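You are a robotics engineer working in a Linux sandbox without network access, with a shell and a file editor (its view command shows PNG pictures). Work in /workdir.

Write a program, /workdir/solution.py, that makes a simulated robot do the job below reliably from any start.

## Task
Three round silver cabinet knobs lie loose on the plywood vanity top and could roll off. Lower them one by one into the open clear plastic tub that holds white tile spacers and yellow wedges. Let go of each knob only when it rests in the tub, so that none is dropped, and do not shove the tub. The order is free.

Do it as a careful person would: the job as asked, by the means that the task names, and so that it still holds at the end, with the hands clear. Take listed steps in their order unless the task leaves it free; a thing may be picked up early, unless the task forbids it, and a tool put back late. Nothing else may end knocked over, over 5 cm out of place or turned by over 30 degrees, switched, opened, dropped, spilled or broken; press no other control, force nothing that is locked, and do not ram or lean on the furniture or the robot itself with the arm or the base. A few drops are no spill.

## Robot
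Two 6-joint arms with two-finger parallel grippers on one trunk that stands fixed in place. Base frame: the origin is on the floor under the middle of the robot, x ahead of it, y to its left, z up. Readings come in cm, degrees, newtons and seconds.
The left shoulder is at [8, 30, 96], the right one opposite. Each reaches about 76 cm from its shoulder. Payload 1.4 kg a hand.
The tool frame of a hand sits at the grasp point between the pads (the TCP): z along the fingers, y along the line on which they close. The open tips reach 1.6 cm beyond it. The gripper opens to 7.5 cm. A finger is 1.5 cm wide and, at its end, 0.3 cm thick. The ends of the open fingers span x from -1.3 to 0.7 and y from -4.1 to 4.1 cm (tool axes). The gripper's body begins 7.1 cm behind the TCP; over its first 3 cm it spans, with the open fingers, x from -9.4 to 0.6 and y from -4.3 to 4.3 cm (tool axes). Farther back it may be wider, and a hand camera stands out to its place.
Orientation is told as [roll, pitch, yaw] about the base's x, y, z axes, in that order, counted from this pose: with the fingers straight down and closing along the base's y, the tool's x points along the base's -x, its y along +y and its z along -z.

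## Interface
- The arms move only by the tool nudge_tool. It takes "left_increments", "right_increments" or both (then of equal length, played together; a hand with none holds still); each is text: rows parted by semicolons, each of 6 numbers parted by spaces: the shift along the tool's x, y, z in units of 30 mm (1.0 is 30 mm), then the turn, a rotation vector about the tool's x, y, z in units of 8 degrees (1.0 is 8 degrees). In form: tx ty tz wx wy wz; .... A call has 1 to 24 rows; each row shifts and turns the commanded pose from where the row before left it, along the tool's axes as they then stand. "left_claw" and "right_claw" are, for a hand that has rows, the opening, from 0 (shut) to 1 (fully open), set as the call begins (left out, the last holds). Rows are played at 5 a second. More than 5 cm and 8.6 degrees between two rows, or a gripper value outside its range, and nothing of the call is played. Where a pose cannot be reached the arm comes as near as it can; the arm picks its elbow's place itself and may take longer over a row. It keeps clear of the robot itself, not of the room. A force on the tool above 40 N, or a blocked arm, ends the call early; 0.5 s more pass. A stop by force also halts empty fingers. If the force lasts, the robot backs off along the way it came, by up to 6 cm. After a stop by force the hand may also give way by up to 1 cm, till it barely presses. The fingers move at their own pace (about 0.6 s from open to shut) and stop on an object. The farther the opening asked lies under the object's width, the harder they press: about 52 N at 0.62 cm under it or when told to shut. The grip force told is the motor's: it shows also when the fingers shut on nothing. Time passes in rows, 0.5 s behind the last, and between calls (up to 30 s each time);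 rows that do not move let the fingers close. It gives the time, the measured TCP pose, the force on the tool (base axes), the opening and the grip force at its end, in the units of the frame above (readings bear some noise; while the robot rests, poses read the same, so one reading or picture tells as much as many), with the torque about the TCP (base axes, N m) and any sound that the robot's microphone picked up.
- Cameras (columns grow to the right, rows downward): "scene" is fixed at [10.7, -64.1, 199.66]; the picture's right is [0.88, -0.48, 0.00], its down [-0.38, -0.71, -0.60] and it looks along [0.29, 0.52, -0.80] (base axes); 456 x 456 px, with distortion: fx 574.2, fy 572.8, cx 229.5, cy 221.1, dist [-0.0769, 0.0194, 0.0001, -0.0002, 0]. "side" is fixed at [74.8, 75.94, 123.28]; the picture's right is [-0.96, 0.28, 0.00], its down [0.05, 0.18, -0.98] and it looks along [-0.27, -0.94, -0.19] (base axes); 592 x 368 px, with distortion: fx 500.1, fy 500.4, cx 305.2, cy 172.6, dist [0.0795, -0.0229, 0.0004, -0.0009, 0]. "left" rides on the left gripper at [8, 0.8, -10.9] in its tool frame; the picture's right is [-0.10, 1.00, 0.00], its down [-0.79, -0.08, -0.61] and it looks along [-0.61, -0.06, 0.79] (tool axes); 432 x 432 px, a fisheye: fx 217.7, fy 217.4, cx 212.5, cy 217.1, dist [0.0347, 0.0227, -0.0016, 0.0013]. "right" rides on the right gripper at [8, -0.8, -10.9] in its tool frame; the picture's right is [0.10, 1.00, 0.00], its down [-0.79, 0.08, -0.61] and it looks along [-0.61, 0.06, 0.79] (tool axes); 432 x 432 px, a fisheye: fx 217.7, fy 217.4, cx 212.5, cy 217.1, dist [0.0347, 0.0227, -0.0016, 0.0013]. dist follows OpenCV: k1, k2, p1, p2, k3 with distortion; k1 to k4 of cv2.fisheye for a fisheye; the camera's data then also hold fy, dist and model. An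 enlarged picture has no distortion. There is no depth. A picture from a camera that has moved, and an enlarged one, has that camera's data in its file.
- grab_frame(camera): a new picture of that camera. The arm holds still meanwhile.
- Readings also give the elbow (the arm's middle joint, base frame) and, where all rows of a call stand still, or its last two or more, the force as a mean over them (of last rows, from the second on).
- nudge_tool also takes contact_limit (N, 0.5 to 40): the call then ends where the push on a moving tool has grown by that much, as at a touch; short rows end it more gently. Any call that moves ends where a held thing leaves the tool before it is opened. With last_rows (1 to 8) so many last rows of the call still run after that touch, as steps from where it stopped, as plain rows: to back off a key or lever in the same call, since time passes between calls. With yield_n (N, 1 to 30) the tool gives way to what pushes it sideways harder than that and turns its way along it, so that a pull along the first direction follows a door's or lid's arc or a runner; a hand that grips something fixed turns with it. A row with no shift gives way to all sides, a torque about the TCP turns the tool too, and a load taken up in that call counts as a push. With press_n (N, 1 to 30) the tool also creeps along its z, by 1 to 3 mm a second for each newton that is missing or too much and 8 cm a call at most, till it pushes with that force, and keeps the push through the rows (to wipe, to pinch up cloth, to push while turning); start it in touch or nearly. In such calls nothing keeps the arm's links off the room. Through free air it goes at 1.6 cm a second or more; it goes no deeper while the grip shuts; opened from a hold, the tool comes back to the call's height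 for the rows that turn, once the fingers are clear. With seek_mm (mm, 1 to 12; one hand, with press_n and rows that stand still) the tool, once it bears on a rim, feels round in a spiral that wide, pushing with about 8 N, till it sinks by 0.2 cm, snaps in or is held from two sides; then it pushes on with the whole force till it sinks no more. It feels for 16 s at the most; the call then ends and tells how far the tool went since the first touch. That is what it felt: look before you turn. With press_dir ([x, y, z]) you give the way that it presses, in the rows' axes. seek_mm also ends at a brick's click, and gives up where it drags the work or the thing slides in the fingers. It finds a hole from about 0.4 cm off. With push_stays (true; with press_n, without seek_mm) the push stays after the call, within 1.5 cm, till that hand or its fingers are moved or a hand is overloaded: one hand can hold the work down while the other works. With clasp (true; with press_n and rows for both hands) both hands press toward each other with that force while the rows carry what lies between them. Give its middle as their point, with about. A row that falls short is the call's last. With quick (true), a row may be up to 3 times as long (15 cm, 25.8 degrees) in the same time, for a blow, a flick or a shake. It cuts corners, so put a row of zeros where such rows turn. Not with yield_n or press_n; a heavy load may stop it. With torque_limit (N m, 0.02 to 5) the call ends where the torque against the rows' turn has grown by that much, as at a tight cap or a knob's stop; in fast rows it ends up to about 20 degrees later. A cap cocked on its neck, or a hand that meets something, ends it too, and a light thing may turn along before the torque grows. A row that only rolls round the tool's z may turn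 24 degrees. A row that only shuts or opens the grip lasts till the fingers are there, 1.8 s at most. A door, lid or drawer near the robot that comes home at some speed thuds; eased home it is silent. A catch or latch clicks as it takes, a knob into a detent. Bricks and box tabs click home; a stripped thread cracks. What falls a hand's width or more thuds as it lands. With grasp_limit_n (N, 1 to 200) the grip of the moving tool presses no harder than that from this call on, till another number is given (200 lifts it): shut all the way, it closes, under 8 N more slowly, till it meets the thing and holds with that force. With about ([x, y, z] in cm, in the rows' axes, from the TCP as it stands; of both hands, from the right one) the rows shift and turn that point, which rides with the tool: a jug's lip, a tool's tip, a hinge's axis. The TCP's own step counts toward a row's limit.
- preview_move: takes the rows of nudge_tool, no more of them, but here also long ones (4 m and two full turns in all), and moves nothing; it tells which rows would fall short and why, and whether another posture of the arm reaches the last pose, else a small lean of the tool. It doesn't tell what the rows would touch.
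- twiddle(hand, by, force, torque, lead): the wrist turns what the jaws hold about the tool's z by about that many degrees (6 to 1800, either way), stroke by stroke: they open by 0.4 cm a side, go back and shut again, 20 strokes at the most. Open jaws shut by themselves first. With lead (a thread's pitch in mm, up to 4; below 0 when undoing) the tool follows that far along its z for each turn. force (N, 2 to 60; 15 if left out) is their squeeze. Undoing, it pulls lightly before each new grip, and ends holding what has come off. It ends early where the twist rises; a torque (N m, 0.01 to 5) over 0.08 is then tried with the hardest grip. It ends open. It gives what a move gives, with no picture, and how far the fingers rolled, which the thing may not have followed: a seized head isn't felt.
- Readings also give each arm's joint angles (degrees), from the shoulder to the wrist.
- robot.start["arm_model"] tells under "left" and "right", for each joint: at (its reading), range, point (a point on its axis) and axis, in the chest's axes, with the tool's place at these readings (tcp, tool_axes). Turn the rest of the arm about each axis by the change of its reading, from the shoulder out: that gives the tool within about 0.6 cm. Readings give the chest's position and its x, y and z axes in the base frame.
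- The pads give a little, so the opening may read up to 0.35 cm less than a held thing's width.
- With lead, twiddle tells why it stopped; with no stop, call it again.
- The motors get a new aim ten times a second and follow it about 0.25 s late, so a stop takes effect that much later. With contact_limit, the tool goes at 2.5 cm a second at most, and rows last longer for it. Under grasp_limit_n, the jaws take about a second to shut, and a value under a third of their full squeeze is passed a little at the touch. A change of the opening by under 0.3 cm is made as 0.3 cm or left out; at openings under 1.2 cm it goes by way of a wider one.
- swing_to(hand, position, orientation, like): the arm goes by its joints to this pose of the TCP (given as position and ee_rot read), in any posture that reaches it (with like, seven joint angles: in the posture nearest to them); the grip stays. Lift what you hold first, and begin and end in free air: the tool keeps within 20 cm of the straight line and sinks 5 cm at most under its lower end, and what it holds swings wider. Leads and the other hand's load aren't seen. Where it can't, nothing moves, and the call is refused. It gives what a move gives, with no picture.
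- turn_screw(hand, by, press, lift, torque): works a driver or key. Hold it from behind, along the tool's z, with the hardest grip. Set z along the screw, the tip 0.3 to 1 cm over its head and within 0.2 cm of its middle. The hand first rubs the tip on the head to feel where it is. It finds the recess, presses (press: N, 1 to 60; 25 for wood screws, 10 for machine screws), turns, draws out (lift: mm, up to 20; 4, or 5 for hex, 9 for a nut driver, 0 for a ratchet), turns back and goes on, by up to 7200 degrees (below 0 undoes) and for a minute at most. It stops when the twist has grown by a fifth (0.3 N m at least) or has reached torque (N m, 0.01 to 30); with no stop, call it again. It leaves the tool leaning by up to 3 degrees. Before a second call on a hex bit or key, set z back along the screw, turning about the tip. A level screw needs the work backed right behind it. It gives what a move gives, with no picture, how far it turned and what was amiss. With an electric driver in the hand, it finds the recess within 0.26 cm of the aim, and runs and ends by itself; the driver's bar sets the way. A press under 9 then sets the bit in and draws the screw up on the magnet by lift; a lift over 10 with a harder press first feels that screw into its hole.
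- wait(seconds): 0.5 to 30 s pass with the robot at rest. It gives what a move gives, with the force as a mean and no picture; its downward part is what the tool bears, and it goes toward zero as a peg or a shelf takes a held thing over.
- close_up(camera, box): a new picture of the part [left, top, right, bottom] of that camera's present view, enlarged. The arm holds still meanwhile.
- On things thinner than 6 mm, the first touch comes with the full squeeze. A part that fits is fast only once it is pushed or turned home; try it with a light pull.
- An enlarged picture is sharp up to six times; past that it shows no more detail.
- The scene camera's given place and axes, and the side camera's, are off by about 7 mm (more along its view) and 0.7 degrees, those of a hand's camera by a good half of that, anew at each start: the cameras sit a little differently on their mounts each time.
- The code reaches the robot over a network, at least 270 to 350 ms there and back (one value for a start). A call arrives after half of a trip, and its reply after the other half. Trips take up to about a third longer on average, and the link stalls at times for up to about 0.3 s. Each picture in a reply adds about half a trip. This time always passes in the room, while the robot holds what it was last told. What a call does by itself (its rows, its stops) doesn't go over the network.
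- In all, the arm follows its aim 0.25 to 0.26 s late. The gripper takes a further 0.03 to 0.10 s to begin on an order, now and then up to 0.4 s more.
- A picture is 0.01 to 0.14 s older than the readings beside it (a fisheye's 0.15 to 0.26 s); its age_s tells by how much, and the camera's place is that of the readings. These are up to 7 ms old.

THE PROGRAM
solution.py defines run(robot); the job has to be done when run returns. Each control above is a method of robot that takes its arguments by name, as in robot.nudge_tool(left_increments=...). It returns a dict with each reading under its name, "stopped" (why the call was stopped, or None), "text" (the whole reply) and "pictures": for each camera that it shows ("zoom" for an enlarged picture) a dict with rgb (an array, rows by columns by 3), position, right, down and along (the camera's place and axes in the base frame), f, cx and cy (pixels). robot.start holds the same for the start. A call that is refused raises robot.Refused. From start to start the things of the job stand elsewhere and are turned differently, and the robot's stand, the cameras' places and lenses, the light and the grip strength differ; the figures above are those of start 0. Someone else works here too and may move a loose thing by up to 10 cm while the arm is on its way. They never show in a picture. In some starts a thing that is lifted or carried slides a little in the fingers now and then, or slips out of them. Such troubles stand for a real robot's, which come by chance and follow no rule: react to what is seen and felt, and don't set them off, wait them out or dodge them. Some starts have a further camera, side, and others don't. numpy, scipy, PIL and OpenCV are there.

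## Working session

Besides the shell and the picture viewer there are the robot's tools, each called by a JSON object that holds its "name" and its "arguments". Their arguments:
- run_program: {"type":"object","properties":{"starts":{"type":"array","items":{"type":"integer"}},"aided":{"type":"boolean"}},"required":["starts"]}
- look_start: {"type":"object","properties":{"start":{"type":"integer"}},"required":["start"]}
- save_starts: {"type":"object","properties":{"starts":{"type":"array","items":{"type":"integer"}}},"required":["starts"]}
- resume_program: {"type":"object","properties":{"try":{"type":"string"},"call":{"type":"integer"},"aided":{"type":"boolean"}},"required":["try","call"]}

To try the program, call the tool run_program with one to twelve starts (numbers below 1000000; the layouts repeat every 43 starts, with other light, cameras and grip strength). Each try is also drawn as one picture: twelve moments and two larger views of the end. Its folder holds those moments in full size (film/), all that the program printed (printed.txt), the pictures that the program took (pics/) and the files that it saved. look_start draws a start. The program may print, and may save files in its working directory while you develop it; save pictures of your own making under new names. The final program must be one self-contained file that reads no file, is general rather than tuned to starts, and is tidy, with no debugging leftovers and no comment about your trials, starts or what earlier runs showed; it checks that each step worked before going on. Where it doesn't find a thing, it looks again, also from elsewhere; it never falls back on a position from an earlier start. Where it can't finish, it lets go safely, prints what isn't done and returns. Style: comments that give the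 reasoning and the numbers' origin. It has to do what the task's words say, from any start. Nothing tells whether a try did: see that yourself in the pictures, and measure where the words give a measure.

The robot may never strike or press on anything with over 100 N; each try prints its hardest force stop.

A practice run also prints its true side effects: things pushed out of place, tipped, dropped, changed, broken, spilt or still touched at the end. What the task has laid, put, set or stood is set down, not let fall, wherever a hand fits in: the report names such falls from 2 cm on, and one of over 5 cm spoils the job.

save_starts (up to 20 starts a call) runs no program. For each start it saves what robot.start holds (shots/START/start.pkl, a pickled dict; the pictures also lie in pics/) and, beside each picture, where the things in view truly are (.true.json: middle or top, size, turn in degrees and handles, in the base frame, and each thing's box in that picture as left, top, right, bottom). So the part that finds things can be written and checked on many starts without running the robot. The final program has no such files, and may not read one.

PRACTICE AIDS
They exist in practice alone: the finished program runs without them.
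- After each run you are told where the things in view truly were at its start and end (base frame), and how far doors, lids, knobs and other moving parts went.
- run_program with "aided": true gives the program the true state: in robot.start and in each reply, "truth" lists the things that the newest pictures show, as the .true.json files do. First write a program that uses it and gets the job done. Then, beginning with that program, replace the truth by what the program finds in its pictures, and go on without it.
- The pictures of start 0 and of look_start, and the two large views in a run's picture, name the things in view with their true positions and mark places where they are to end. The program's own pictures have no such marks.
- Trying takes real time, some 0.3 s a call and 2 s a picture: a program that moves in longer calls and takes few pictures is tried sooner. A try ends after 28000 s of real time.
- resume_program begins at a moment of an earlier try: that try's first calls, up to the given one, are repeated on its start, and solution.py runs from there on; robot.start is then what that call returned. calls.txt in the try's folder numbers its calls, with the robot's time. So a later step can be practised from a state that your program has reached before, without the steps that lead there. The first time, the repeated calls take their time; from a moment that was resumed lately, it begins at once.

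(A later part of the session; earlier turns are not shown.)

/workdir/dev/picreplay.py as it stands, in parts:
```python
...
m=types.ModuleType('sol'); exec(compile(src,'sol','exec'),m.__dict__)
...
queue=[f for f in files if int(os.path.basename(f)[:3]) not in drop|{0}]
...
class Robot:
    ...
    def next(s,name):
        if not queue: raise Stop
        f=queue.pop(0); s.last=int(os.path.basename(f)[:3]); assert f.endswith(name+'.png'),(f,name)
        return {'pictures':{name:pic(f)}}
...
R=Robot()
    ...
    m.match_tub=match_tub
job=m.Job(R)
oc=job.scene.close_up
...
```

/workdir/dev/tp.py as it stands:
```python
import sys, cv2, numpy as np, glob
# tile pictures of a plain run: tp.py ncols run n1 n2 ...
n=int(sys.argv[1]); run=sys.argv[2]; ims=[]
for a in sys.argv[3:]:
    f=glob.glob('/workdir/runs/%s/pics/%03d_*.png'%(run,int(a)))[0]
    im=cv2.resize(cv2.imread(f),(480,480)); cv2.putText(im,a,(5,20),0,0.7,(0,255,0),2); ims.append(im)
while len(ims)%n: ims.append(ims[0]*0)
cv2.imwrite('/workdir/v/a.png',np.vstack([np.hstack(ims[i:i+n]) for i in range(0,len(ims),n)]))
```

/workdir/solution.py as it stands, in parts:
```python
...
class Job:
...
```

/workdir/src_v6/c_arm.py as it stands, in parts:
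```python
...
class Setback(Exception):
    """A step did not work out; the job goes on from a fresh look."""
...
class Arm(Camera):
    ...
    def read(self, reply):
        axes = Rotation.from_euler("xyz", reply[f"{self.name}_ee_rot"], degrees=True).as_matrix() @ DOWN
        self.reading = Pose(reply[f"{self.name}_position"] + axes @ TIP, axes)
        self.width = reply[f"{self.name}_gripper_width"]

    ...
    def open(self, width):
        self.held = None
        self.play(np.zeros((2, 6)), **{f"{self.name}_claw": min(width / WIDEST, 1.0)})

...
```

View /workdir/v/a.png

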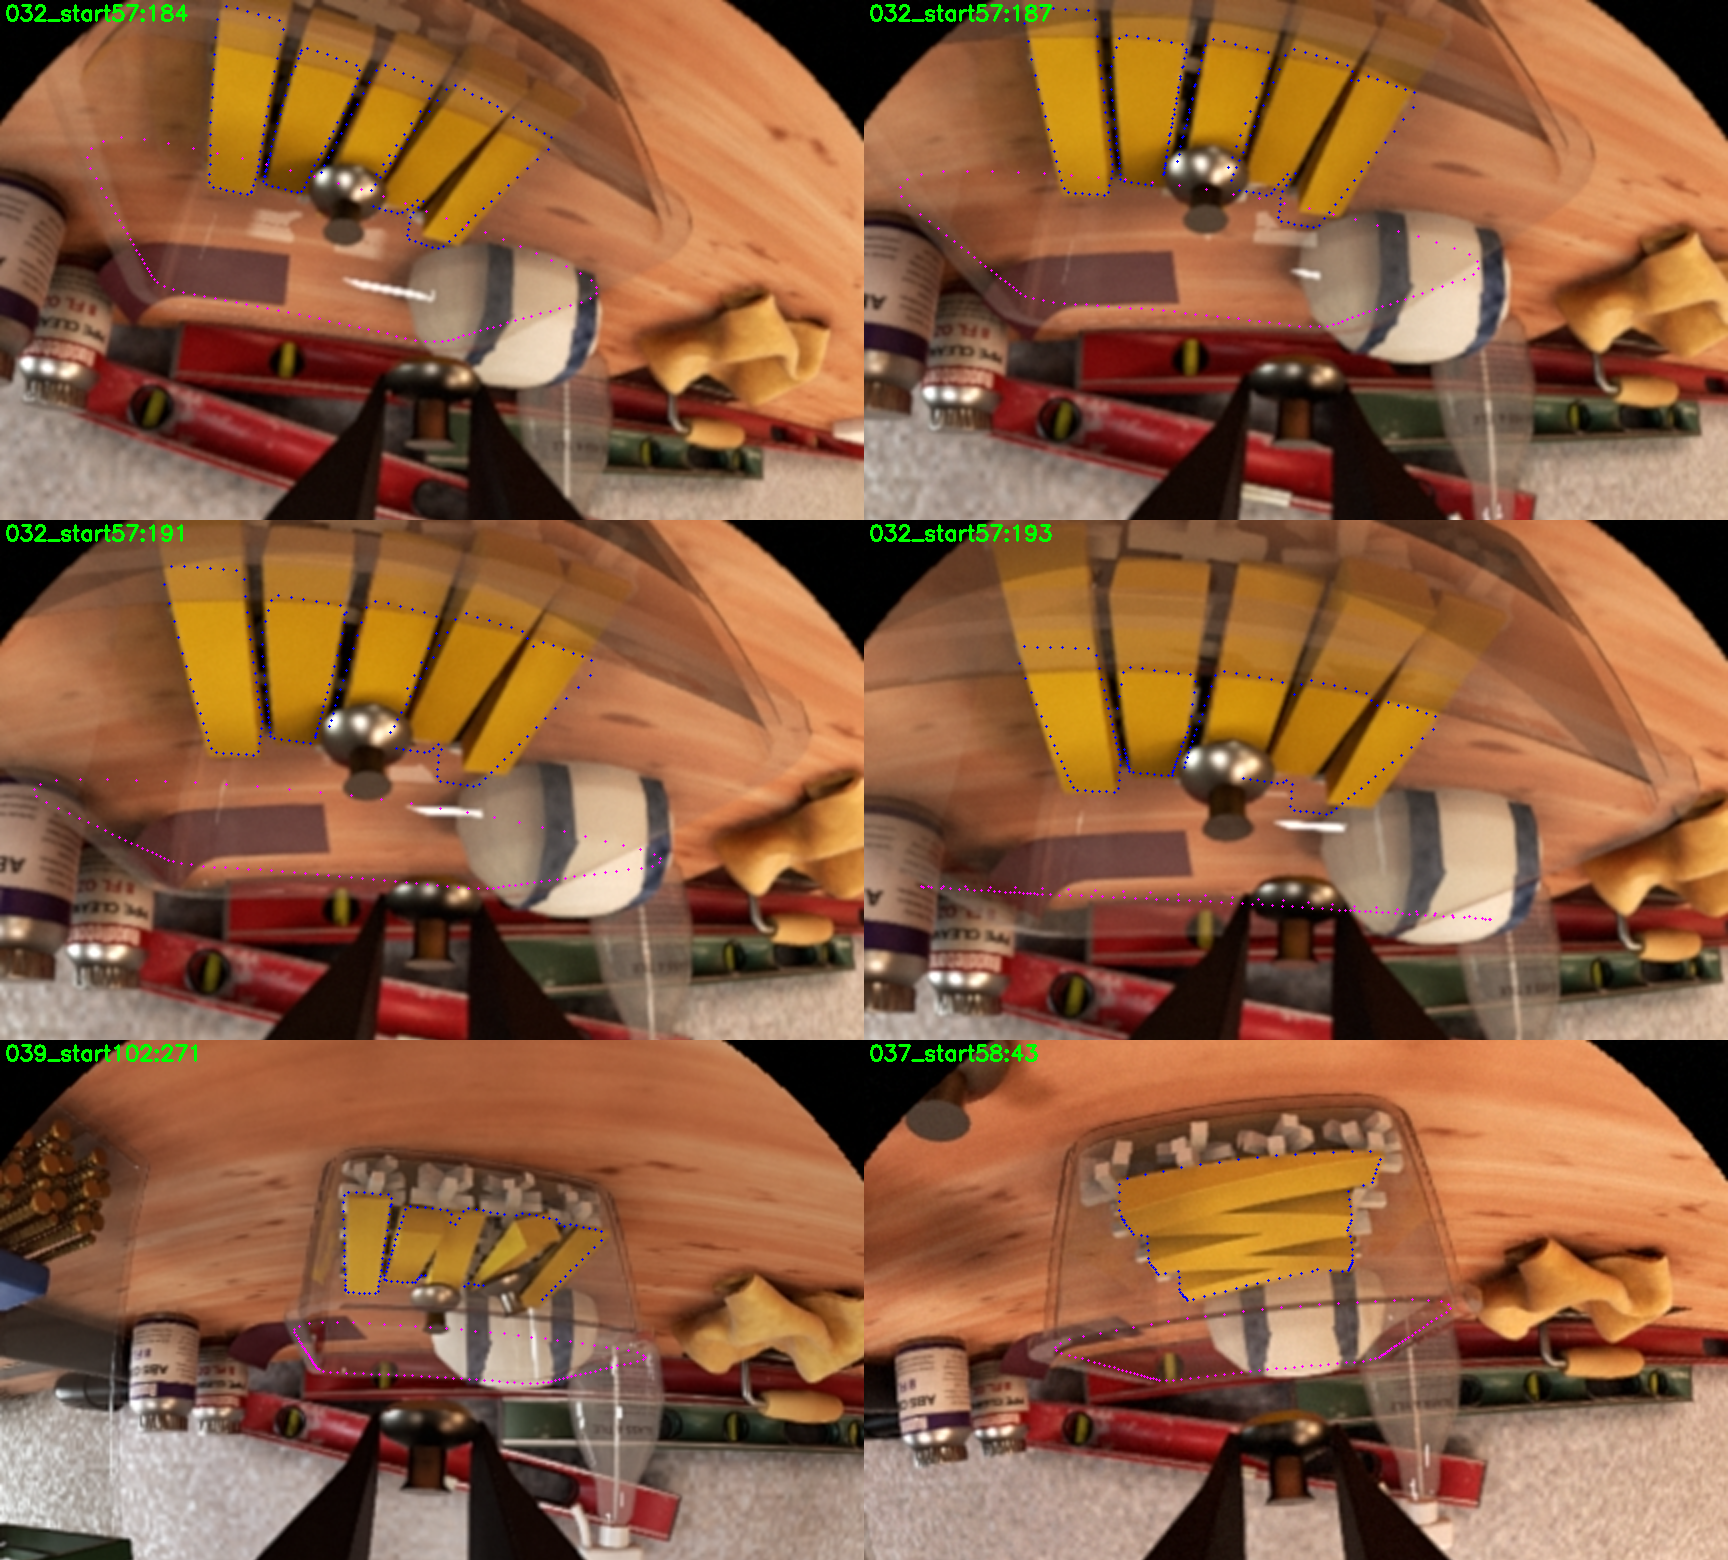

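```bash
cd /workdir && python - <<'EOF'
s=open('dev/picreplay.py').read()
s=s.replace("        f=queue.pop(0);","        if queue[0].endswith('scene.png') and name!='scene': raise m.Setback('resync')\n        f=queue.pop(0);")
open('dev/picreplay.py','w').write(s)
EOF
MULTI=1 OMP_NUM_THREADS=1 python dev/picreplay.py 040_start22 "" 0,0,2,0 2>&1 | cut -c1-260 | grep -v "candidate\|^[0-9]* rim\|^[0-9]* shut\|pick\|^ \[\|^\[\[" | sed -n '30,$p'; python dev/tp.py 4 040_start22 84 164 230 263 200 204 207 209 234 236 240 242
```

```text
49 ways <[60.01 18.49 89.6 ] yaw-0 ax[ 0. -0.]> [('left', None, 0.78), ('right', None, -inf)]
SPOT [0.   0.8  2.92] offset [-0.94 -1.26  0.81]
49 drop [0.   0.8  2.92] <[62.89  0.25 93.03] h18 t50.5> <[ 62.79   0.19 100.91] h19 t57.6> -0.04
   MULTI 53 [-0.7 -2.3 -0.5] 0.26 | [ 0.2 -2.  -0.8] 0.34 | [-0.3  0.1  0. ] 0.72 | [-0.3  0.1  0. ] 0.72 | [-0.3  0.1  0. ] 0.74 | [-0.3  0.1  0. ] 0.73 | [-0.3  0.5  0.1] 0.51
53 tub sight <[63.55  0.15 89.62] yaw107 ax[-0.4 -0.4]> 0.72 <[63.58  0.48 89.6 ] yaw107 ax[0. 0.]> <[ 62.85   0.16 101.56] h19 t57.9> 0.87
53 learnt [-0.84 -0.88  0.79] [ 0.65 -1.36 -0.45]
53 drop [0.   0.8  2.92] <[62.89  0.25 93.03] h18 t50.5> <[ 62.79   0.19 100.91] h19 t57.6> 0.06
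   MULTI 57 [-0.4 -2.  -0.6] 0.26 | [0. 0. 0.] 0.74 | [0. 0. 0.] 0.74 | [0. 0. 0.] 0.74 | [0. 0. 0.] 0.74 | [0. 0. 0.] 0.74 | [0.4 2.5 0.9] 0.30
57 tub sight <[63.54  0.47 89.63] yaw107 ax[ 0.4 -0. ]> 0.74 <[63.58  0.48 89.6 ] yaw107 ax[0. 0.]> <[62.87  0.1  99.  ] h19 t55.3> 0.00
57 learnt [-0.85 -0.87  0.76] [ 0.71 -1.65 -0.54]
   MULTI 59 [ 0.1 -5.3 -0.4] 0.25 | [0. 0. 0.] 0.73 | [0. 0. 0.] 0.73 | [0. 0. 0.] 0.74 | [0. 0. 0.] 0.74 | [0. 0. 0.] 0.74 | [0.5 2.5 0.7] 0.28
59 tub sight <[63.53  0.48 89.62] yaw107 ax[ 0.2 -0.1]> 0.74 <[63.58  0.48 89.6 ] yaw107 ax[0. 0.]> <[62.99  0.22 96.17] h18 t52.9> 0.00
59 learnt [-0.82 -0.87  0.73] [ 0.79 -1.75 -0.65]
60 held [-0.27  0.02 -0.12] 0.13 0.35 3.04
DESCENDED <[62.94  0.17 93.08] h18 t50.3> <[63.12  0.25 92.98] yaw16 ax[-16.4  -5.6]> in tub [-0.09  0.78  4.24] stowed [] clear [0.62]
76 stowed <[63.12  0.25 92.98] yaw16 ax[-16.4  -5.6]> <[63.37  0.45 92.49] yaw0 ax[ 1.2 -7.5]> 0.53
76 look None
83 box <[ 53.25 -25.75  89.6 ] yaw90 ax[0. 0.]> 0.88
84 tub scene <[63.59  0.47 89.6 ] yaw108 ax[0. 0.]> 0.69
84 stayed 65.88 0.00
86 ways <[46.67 -7.28 89.6 ] yaw-0 ax[ 0. -0.]> [('left', None, 0.03), ('right', None, 0.2), ('left', 1, -0.01), ('right', 1, -0.18)]
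86 ways <[60.01 18.49 89.6 ] yaw-0 ax[ 0. -0.]> [('left', None, 0.03), ('right', None, -inf), ('left', 4, -0.04), ('right', 0, -inf)]
86 task <[46.67 -7.28 89.6 ] yaw-0 ax[ 0. -0.]> right None [-3.   -2.4   2.98] 0 67.05
86 task <[60.01 18.49 89.6 ] yaw-0 ax[ 0. -0.]> left None [ 0.75 -3.2   3.05] 0 66.54
92 other <[47.56 -3.2  90.66] yaw-0 ax[5.2 4. ]> 0.19 0.32
92 sight right <[48.26 -2.61 90.31] yaw-0 ax[3.6 2.7]> 0.32 <[46.67 -7.39 95.49] h28 t46.9>
Setback: resync.
97 box <[ 53.25 -25.75  89.6 ] yaw90 ax[0. 0.]> 0.88
98 tub scene <[63.59  0.47 89.6 ] yaw108 ax[0. 0.]> 0.68
98 stayed 65.44 0.00
100 ways <[49.97 -1.87 89.6 ] yaw-0 ax[ 0. -0.]> [('left', None, -0.0), ('right', None, 0.1), ('left', 1, -0.11), ('right', 1, -0.21)]
100 ways <[60.01 18.49 89.6 ] yaw-0 ax[ 0. -0.]> [('left', None, 0.02), ('right', None, -inf), ('left', 4, -0.15), ('right', 0, -inf)]
100 task <[49.97 -1.87 89.6 ] yaw-0 ax[ 0. -0.]> right None [-3.   -2.4   2.98] 0 67.05
100 task <[60.01 18.49 89.6 ] yaw-0 ax[ 0. -0.]> left None [ 0.75 -3.2   3.05] 0 66.54
107 sight right <[49.62 -1.49 89.64] yaw-0 ax[ 0.1 -0.7]> 0.56 <[50.21 -1.93 99.16] h33 t47.1>
107 learnt [-0.49 -1.15  0.7 ] [ 1.17 -1.51 -1.04]
109 sight right <[49.9  -1.86 89.68] yaw-0 ax[-0.2 -0.4]> 0.59 <[50.34 -1.84 96.34] h33 t47.1>
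110 sight right <[49.9  -1.89 89.59] yaw-0 ax[-0.  -0.1]> 0.58 <[50.34 -1.84 96.25] h33 t46.8>
115 sight right <[49.91 -2.   89.69] yaw-0 ax[-0.1 -0.1]> 0.54 <[50.06 -1.74 93.05] h32 t43.5>
117 sight right <[49.91 -2.06 89.55] yaw-0 ax[0.2 0.1]> 0.47 <[50.01 -1.88 91.46] h32 t41.9>
121 sight right <[50.   -2.05 89.63] yaw-0 ax[-0.2 -0.3]> 0.51 <[49.75 -2.11 89.78] h32 t40.0>
127 other <[49.95 -2.34 92.52] h-172 t67.0> 0.17 0.11
127 sight right <[49.95 -2.34 92.52] h-172 t67.0> 0.12 <[49.91 -2.16 91.43] h32 t41.1>
Setback: the knob is not where it was.
Traceback (most recent call last):
  File "/workdir/dev/picreplay.py", line 72, in <module>
    try: job.run()
         ~~~~~~~^^
  File "sol", line 1204, in run
  File "sol", line 1286, in survey
  File "sol", line 730, in look
  File "sol", line 724, in take
  File "sol", line 730, in <lambda>
  File "/workdir/dev/picreplay.py", line 34, in grab_frame
    def grab_frame(s,camera): return s.next(camera)
                                     ~~~~~~^^^^^^^^
  File "/workdir/dev/picreplay.py", line 32, in next
    f=queue.pop(0); s.last=int(os.path.basename(f)[:3]); assert f.endswith(name+'.png'),(f,name)
                                                                ~~~~~~~~~~^^^^^^^^^^^^^
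AssertionError: ('/workdir/runs/040_start22/pics/132_zoom.png', 'scene')
```

View /workdir/v/a.png

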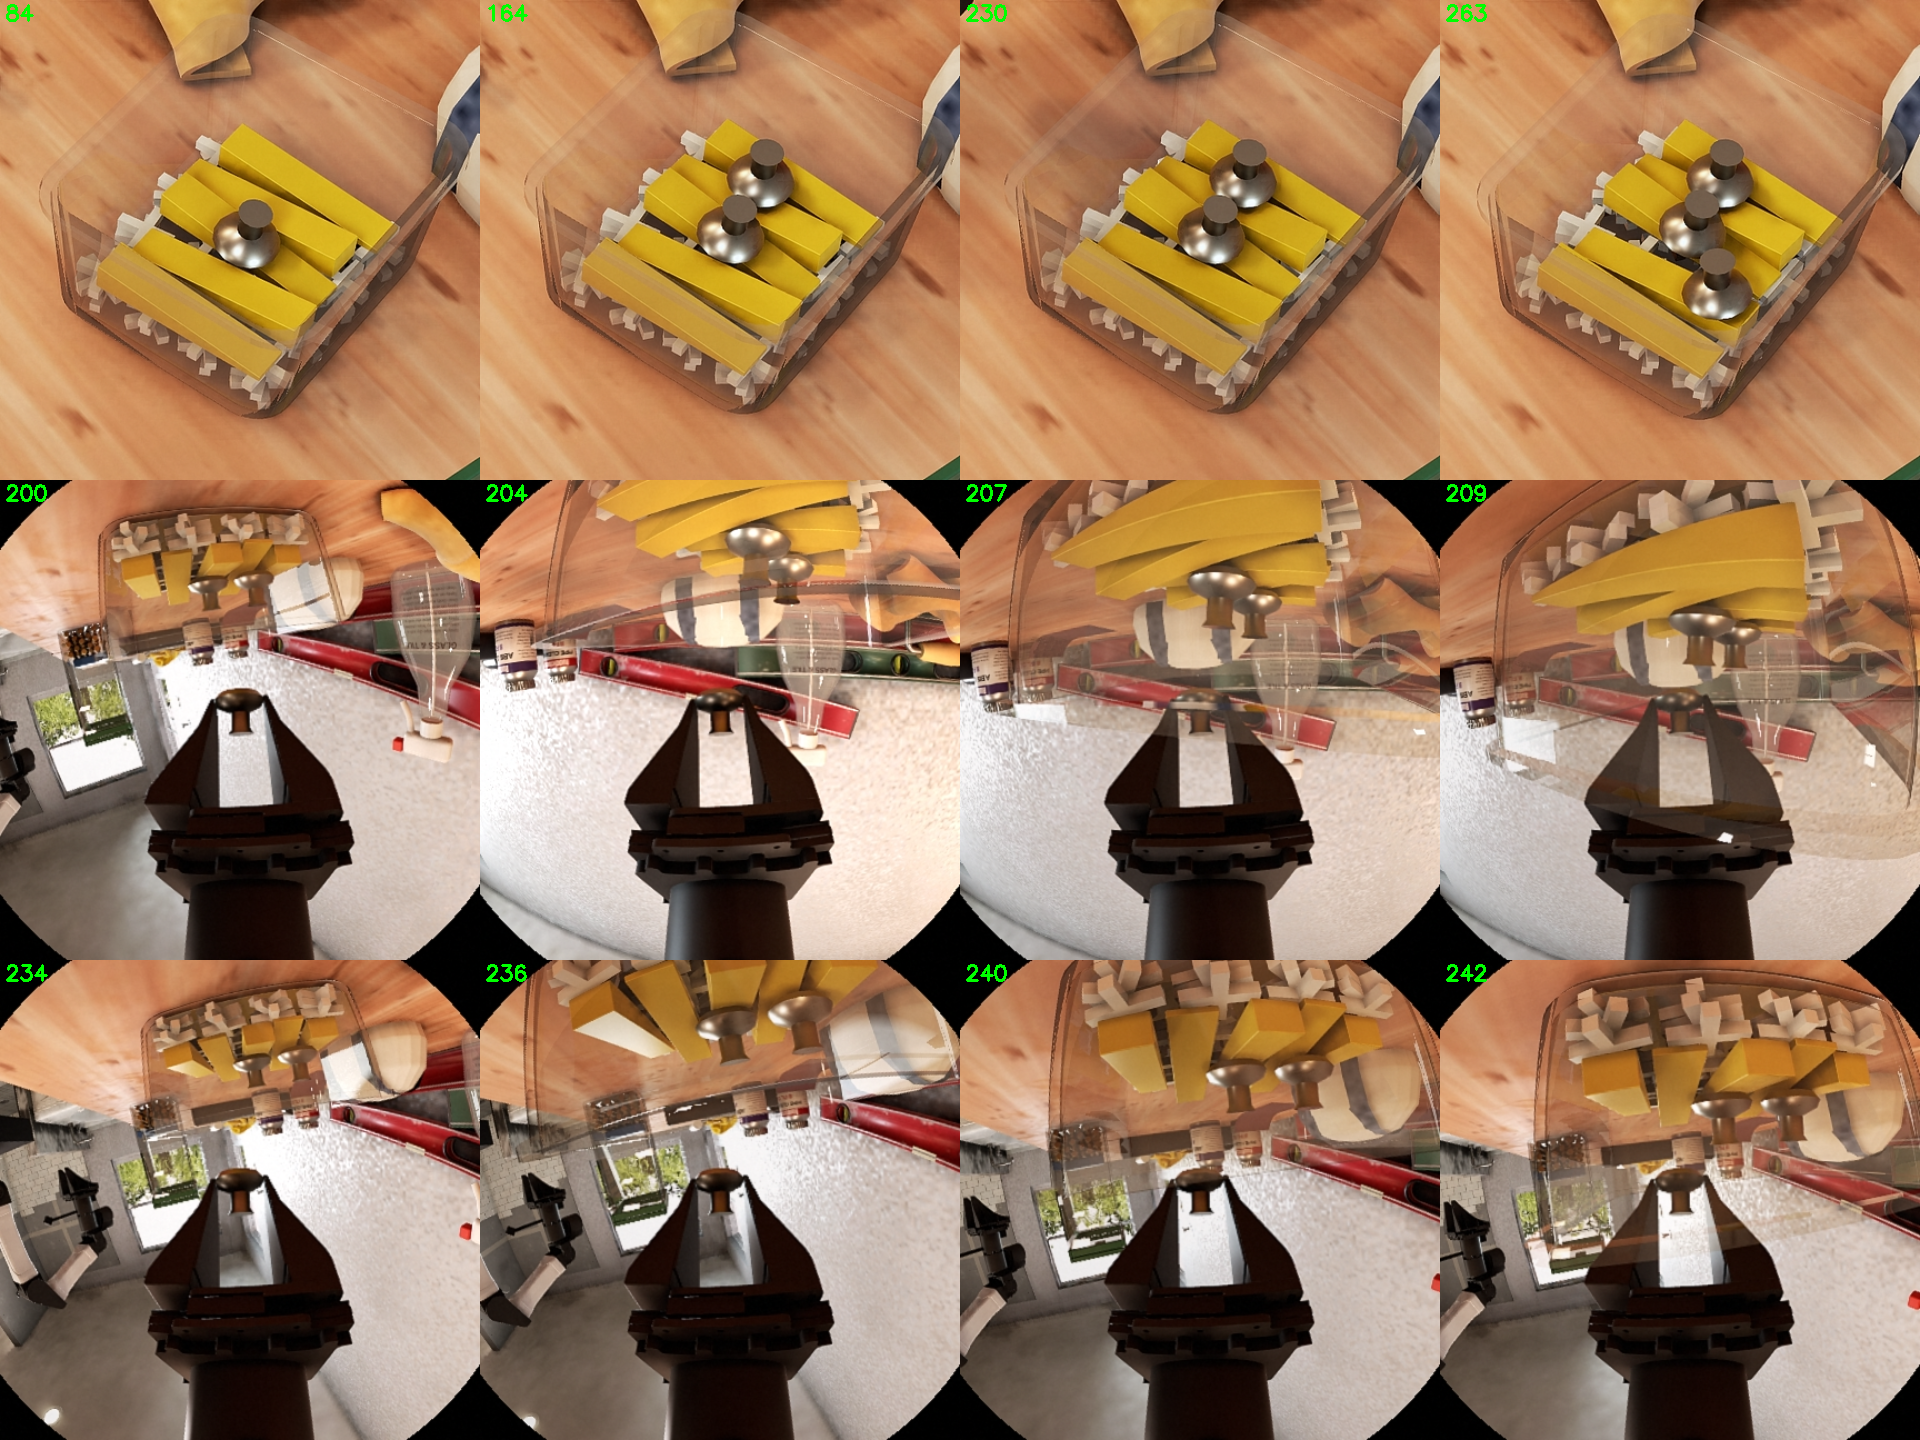

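```bash
cd /workdir && python - <<'EOF'
s=open('dev/picreplay.py').read()
s=s.replace("job=m.Job(R)","""if os.environ.get('PADS'):
    pads={int(a) for a in os.environ['PADS'].split(',')}
    m.on_pads=lambda k,slack=0: slack>0 or R.last in pads
job=m.Job(R)""")
open('dev/picreplay.py','w').write(s)
EOF
PADS=37,121,189 MULTI=1 OMP_NUM_THREADS=1 python dev/picreplay.py 040_start22 "" 0,0,2,0 2>&1 | cut -c1-260 | grep -v "candidate\|^[0-9]* rim\|^[0-9]* shut\|pick" | sed -n '/^127/,$p'; cp dev/probe.py solution.py
```

```text
127 other <[49.95 -2.34 92.52] h-172 t67.0> 0.17 0.11
127 sight right <[49.95 -2.34 92.52] h-172 t67.0> 0.12 <[49.91 -2.16 91.43] h32 t41.1>
Setback: the knob is not where it was.
Traceback (most recent call last):
  File "/workdir/dev/picreplay.py", line 75, in <module>
    try: job.run()
         ~~~~~~~^^
  File "sol", line 1204, in run
  File "sol", line 1286, in survey
  File "sol", line 730, in look
  File "sol", line 724, in take
  File "sol", line 730, in <lambda>
  File "/workdir/dev/picreplay.py", line 34, in grab_frame
    def grab_frame(s,camera): return s.next(camera)
                                     ~~~~~~^^^^^^^^
  File "/workdir/dev/picreplay.py", line 32, in next
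    f=queue.pop(0); s.last=int(os.path.basename(f)[:3]); assert f.endswith(name+'.png'),(f,name)
                                                                ~~~~~~~~~~^^^^^^^^^^^^^
AssertionError: ('/workdir/runs/040_start22/pics/132_zoom.png', 'scene')
```

{"name": "resume_program", "arguments": {"try": "040_start22", "call": 187, "aided": true}}

```text
start 22: the program ran to its end; ended at 304 s after 6 calls; force stops 0; side effects: knob is still touched; picture: runs/046_start22/film.png
truly, at the start (base frame, cm): cabinet knob middle [60.3, 19.9, 90.8], turned 38.0 degrees; clear plastic tub middle [63.8, 1.7, 93.5], turned 107.0 degrees; cabinet knob middle [61.0, -12.1, 90.8], turned 22.0 degrees; cabinet knob middle [46.8, -6.1, 90.8], turned -173.0 degrees; construction screw middle [50.9, -24.5, 92.8], turned 91.0 degrees; construction screw middle [50.9, -24.5, 93.6], turned -88.0 degrees; construction screw middle [53.0, -24.4, 90.4], turned -89.0 degrees; construction screw middle [53.0, -24.4, 91.2], turned 92.0 degrees; construction screw middle [54.0, -25.0, 90.4], turned 92.0 degrees; bit holder middle [53.6, -26.5, 94.7], turned -88.0 degrees; construction screw middle [54.0, -25.0, 91.2], turned -88.0 degrees; construction screw middle [54.0, -25.0, 93.6], turned 92.0 degrees; screw box middle [53.5, -24.7, 98.0], turned -88.0 degrees; construction screw middle [55.0, -24.3, 90.4], turned -88.0 degrees; construction screw middle [55.0, -24.3, 91.2], turned 91.0 degrees; construction screw middle [55.0, -24.3, 92.0], turned -88.0 degrees
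truly, at the end (base frame, cm): cabinet knob middle [67.0, -0.3, 94.3], turned 45.0 degrees; clear plastic tub middle [63.8, 1.7, 93.5], turned 107.0 degrees; cabinet knob middle [63.8, 1.4, 93.5], turned 35.0 degrees; cabinet knob middle [66.9, 3.2, 93.7], turned 166.0 degrees; levelling wedge middle [66.1, 2.7, 92.2], turned -73.0 degrees; tile spacer middle [66.7, -2.1, 91.2], turned 103.0 degrees; levelling wedge middle [64.1, 1.8, 92.2], turned 104.0 degrees; tile spacer middle [69.7, -1.2, 91.2], turned 100.0 degrees; levelling wedge middle [68.6, 2.7, 92.2], turned 109.0 degrees; tile spacer middle [63.6, -3.0, 91.2], turned 119.0 degrees; levelling wedge middle [61.6, 0.6, 92.2], turned -72.0 degrees; tile spacer middle [63.6, -3.0, 90.7], turned 130.0 degrees; tile spacer middle [61.9, 2.6, 90.7], turned 148.0 degrees; tile spacer middle [59.7, -1.1, 91.2], turned 110.0 degrees; tile spacer middle [60.7, -3.9, 91.2], turned 107.0 degrees; tile spacer middle [59.7, -1.1, 90.7], turned 145.0 degrees
truly, parts that move: screw box lid turns from 0 (shut) to 168 (open) degrees: -0 at the start, -0 to -0 on the way, -0 at the end
clock 300.6
left_position [66.73, -0.15, 94.46]
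left_ee_rot [2.7, -61.5, -9.2]
left_force [-7.2, 5.2, -0.5]
left_gripper_width 3.02
left_joint angles [30.9, 59.3, 0.0, 43.2, 18.3, 111.7, 11.0]
right_position [19.25, -50.19, 97.08]
right_ee_rot [1.4, -3.2, -60.8]
{'camera': 'scene'} [('cab', [67.0, -0.3, 94.3], 21, 45.0), ('cle', [63.8, 1.7, 93.5], 0, 107.0), ('cab', [63.7, 1.4, 93.5], 7, 35.0), ('cab', [66.9, 3.2, 93.7], 4, 166.0)]
{'camera': 'left'} [('cab', [67.0, -0.3, 94.3], 21, 45.0), ('cle', [63.8, 1.7, 93.5], 0, 107.0), ('cab', [63.7, 1.4, 93.5], 7, 35.0), ('cab', [66.9, 3.2, 93.7], 4, 166.0)]
{'camera': 'right'} [('cab', [67.0, -0.3, 94.3], 21, 45.0), ('cle', [63.8, 1.7, 93.5], 0, 107.0), ('cab', [63.7, 1.4, 93.5], 7, 35.0), ('cab', [66.9, 3.2, 93.7], 4, 166.0)]
```

{"name": "resume_program", "arguments": {"try": "040_start22", "call": 188, "aided": true}}

```text
start 22: the program ran to its end; ended at 307 s after 6 calls; force stops 0; side effects: knob is still touched; picture: runs/047_start22/film.png
truly, at the start (base frame, cm): cabinet knob middle [60.3, 19.9, 90.8], turned 38.0 degrees; clear plastic tub middle [63.8, 1.7, 93.5], turned 107.0 degrees; cabinet knob middle [61.0, -12.1, 90.8], turned 22.0 degrees; cabinet knob middle [46.8, -6.1, 90.8], turned -173.0 degrees; construction screw middle [50.9, -24.5, 92.8], turned 91.0 degrees; construction screw middle [50.9, -24.5, 93.6], turned -88.0 degrees; construction screw middle [53.0, -24.4, 90.4], turned -89.0 degrees; construction screw middle [53.0, -24.4, 91.2], turned 92.0 degrees; construction screw middle [54.0, -25.0, 90.4], turned 92.0 degrees; bit holder middle [53.6, -26.5, 94.7], turned -88.0 degrees; construction screw middle [54.0, -25.0, 91.2], turned -88.0 degrees; construction screw middle [54.0, -25.0, 93.6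], turned 92.0 degrees; screw box middle [53.5, -24.7, 98.0], turned -88.0 degrees; construction screw middle [55.0, -24.3, 90.4], turned -88.0 degrees; construction screw middle [55.0, -24.3, 91.2], turned 91.0 degrees; construction screw middle [55.0, -24.3, 92.0], turned -88.0 degrees
truly, at the end (base frame, cm): cabinet knob middle [66.5, 0.0, 99.7], turned 46.0 degrees; clear plastic tub middle [63.8, 1.7, 93.5], turned 107.0 degrees; cabinet knob middle [63.7, 1.4, 93.5], turned 35.0 degrees; cabinet knob middle [66.9, 3.2, 93.7], turned 166.0 degrees; levelling wedge middle [66.1, 2.7, 92.2], turned -73.0 degrees; levelling wedge middle [64.1, 1.8, 92.2], turned 104.0 degrees; levelling wedge middle [61.6, 0.6, 92.2], turned -72.0 degrees; tile spacer middle [66.8, -2.1, 91.2], turned 103.0 degrees; levelling wedge middle [68.6, 2.7, 92.2], turned 109.0 degrees; tile spacer middle [63.6, -3.0, 91.2], turned 119.0 degrees; tile spacer middle [69.7, -1.2, 91.2], turned 101.0 degrees; tile spacer middle [61.9, 2.7, 91.2], turned 109.0 degrees; tile spacer middle [61.9, 2.6, 90.7], turned 148.0 degrees; tile spacer middle [63.6, -3.0, 90.2], turned 86.0 degrees; levelling wedge middle [59.3, 0.0, 92.2], turned 108.0 degrees; tile spacer middle [59.7, -1.1, 91.2], turned 110.0 degrees
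clock 303.3
left_position [66.31, 0.26, 99.9]
left_ee_rot [-1.3, -65.5, -5.5]
left_force [4.4, -2.0, -1.6]
left_gripper_width 3.02
left_joint angles [30.8, 53.1, 0.0, 45.5, 17.9, 111.6, 11.0]
right_position [19.25, -50.19, 97.08]
right_ee_rot [1.4, -3.2, -60.8]
{'camera': 'scene'} [('cab', [66.5, 0.0, 99.6], 25, 46.0), ('cle', [63.8, 1.7, 93.5], 0, 107.0), ('cab', [63.7, 1.4, 93.5], 7, 35.0), ('cab', [66.9, 3.2, 93.7], 4, 166.0)]
{'camera': 'left'} [('cab', [66.5, 0.0, 99.6], 25, 46.0), ('cle', [63.8, 1.7, 93.5], 0, 107.0), ('cab', [63.7, 1.4, 93.5], 7, 35.0), ('cab', [66.9, 3.2, 93.7], 4, 166.0)]
{'camera': 'right'} [('cab', [66.5, 0.0, 99.6], 25, 46.0), ('cle', [63.8, 1.7, 93.5], 0, 107.0), ('cab', [63.7, 1.4, 93.5], 7, 35.0), ('cab', [66.9, 3.2, 93.7], 4, 166.0)]
```

{"name": "resume_program", "arguments": {"try": "040_start22", "call": 190, "aided": true}}

```text
start 22: the program ran to its end; ended at 310 s after 6 calls; force stops 0; side effects: knob is still touched; picture: runs/048_start22/film.png
truly, at the start (base frame, cm): cabinet knob middle [60.3, 19.9, 90.8], turned 38.0 degrees; clear plastic tub middle [63.8, 1.7, 93.5], turned 107.0 degrees; cabinet knob middle [61.0, -12.1, 90.8], turned 22.0 degrees; cabinet knob middle [46.8, -6.1, 90.8], turned -173.0 degrees; construction screw middle [50.9, -24.5, 92.8], turned 91.0 degrees; construction screw middle [50.9, -24.5, 93.6], turned -88.0 degrees; construction screw middle [53.0, -24.4, 90.4], turned -89.0 degrees; construction screw middle [53.0, -24.4, 91.2], turned 92.0 degrees; construction screw middle [54.0, -25.0, 90.4], turned 92.0 degrees; bit holder middle [53.6, -26.5, 94.7], turned -88.0 degrees; construction screw middle [54.0, -25.0, 91.2], turned -88.0 degrees; construction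 screw middle [54.0, -25.0, 93.6], turned 92.0 degrees; screw box middle [53.5, -24.7, 98.0], turned -88.0 degrees; construction screw middle [55.0, -24.3, 90.4], turned -88.0 degrees; construction screw middle [55.0, -24.3, 91.2], turned 91.0 degrees; construction screw middle [55.0, -24.3, 92.0], turned -88.0 degrees
truly, at the end (base frame, cm): cabinet knob middle [61.9, 2.5, 105.2], turned 46.0 degrees; clear plastic tub middle [63.8, 1.7, 93.5], turned 107.0 degrees; cabinet knob middle [63.7, 1.4, 93.5], turned 35.0 degrees; cabinet knob middle [66.9, 3.2, 93.7], turned 166.0 degrees; levelling wedge middle [64.1, 1.8, 92.2], turned 104.0 degrees; levelling wedge middle [59.3, 0.0, 92.2], turned 108.0 degrees; levelling wedge middle [61.6, 0.6, 92.2], turned -72.0 degrees; tile spacer middle [61.9, 2.7, 91.2], turned 109.0 degrees; levelling wedge middle [66.1, 2.7, 92.2], turned -73.0 degrees; tile spacer middle [58.8, 1.7, 91.2], turned 115.0 degrees; tile spacer middle [61.1, 5.5, 91.2], turned 115.0 degrees; tile spacer middle [61.9, 2.6, 90.7], turned 148.0 degrees; tile spacer middle [57.9, 4.5, 91.2], turned 119.0 degrees; tile spacer middle [59.7, -1.1, 91.2], turned 110.0 degrees; tile spacer middle [58.9, 1.7, 90.7], turned 120.0 degrees; tile spacer middle [64.0, 6.4, 91.2], turned 108.0 degrees
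clock 306.8
left_position [61.66, 2.62, 105.36]
left_ee_rot [-1.9, -65.9, -5.2]
left_force [9.1, -4.5, 2.2]
left_gripper_width 3.02
left_joint angles [31.1, 36.6, 0.0, 62.1, 17.3, 111.6, 11.0]
right_position [19.25, -50.19, 97.08]
right_ee_rot [1.4, -3.2, -60.8]
{'camera': 'scene'} [('cab', [62.0, 2.5, 105.2], 25, 46.0), ('cle', [63.8, 1.7, 93.5], 0, 107.0), ('cab', [63.7, 1.4, 93.5], 7, 35.0), ('cab', [66.9, 3.2, 93.7], 4, 166.0)]
{'camera': 'left'} [('cab', [62.0, 2.5, 105.2], 25, 46.0), ('cle', [63.8, 1.7, 93.5], 0, 107.0), ('cab', [63.7, 1.4, 93.5], 7, 35.0), ('cab', [66.9, 3.2, 93.7], 4, 166.0)]
{'camera': 'right'} [('cab', [62.0, 2.5, 105.2], 25, 46.0), ('cle', [63.8, 1.7, 93.5], 0, 107.0), ('cab', [63.7, 1.4, 93.5], 7, 35.0), ('cab', [66.9, 3.2, 93.7], 4, 166.0)]
```

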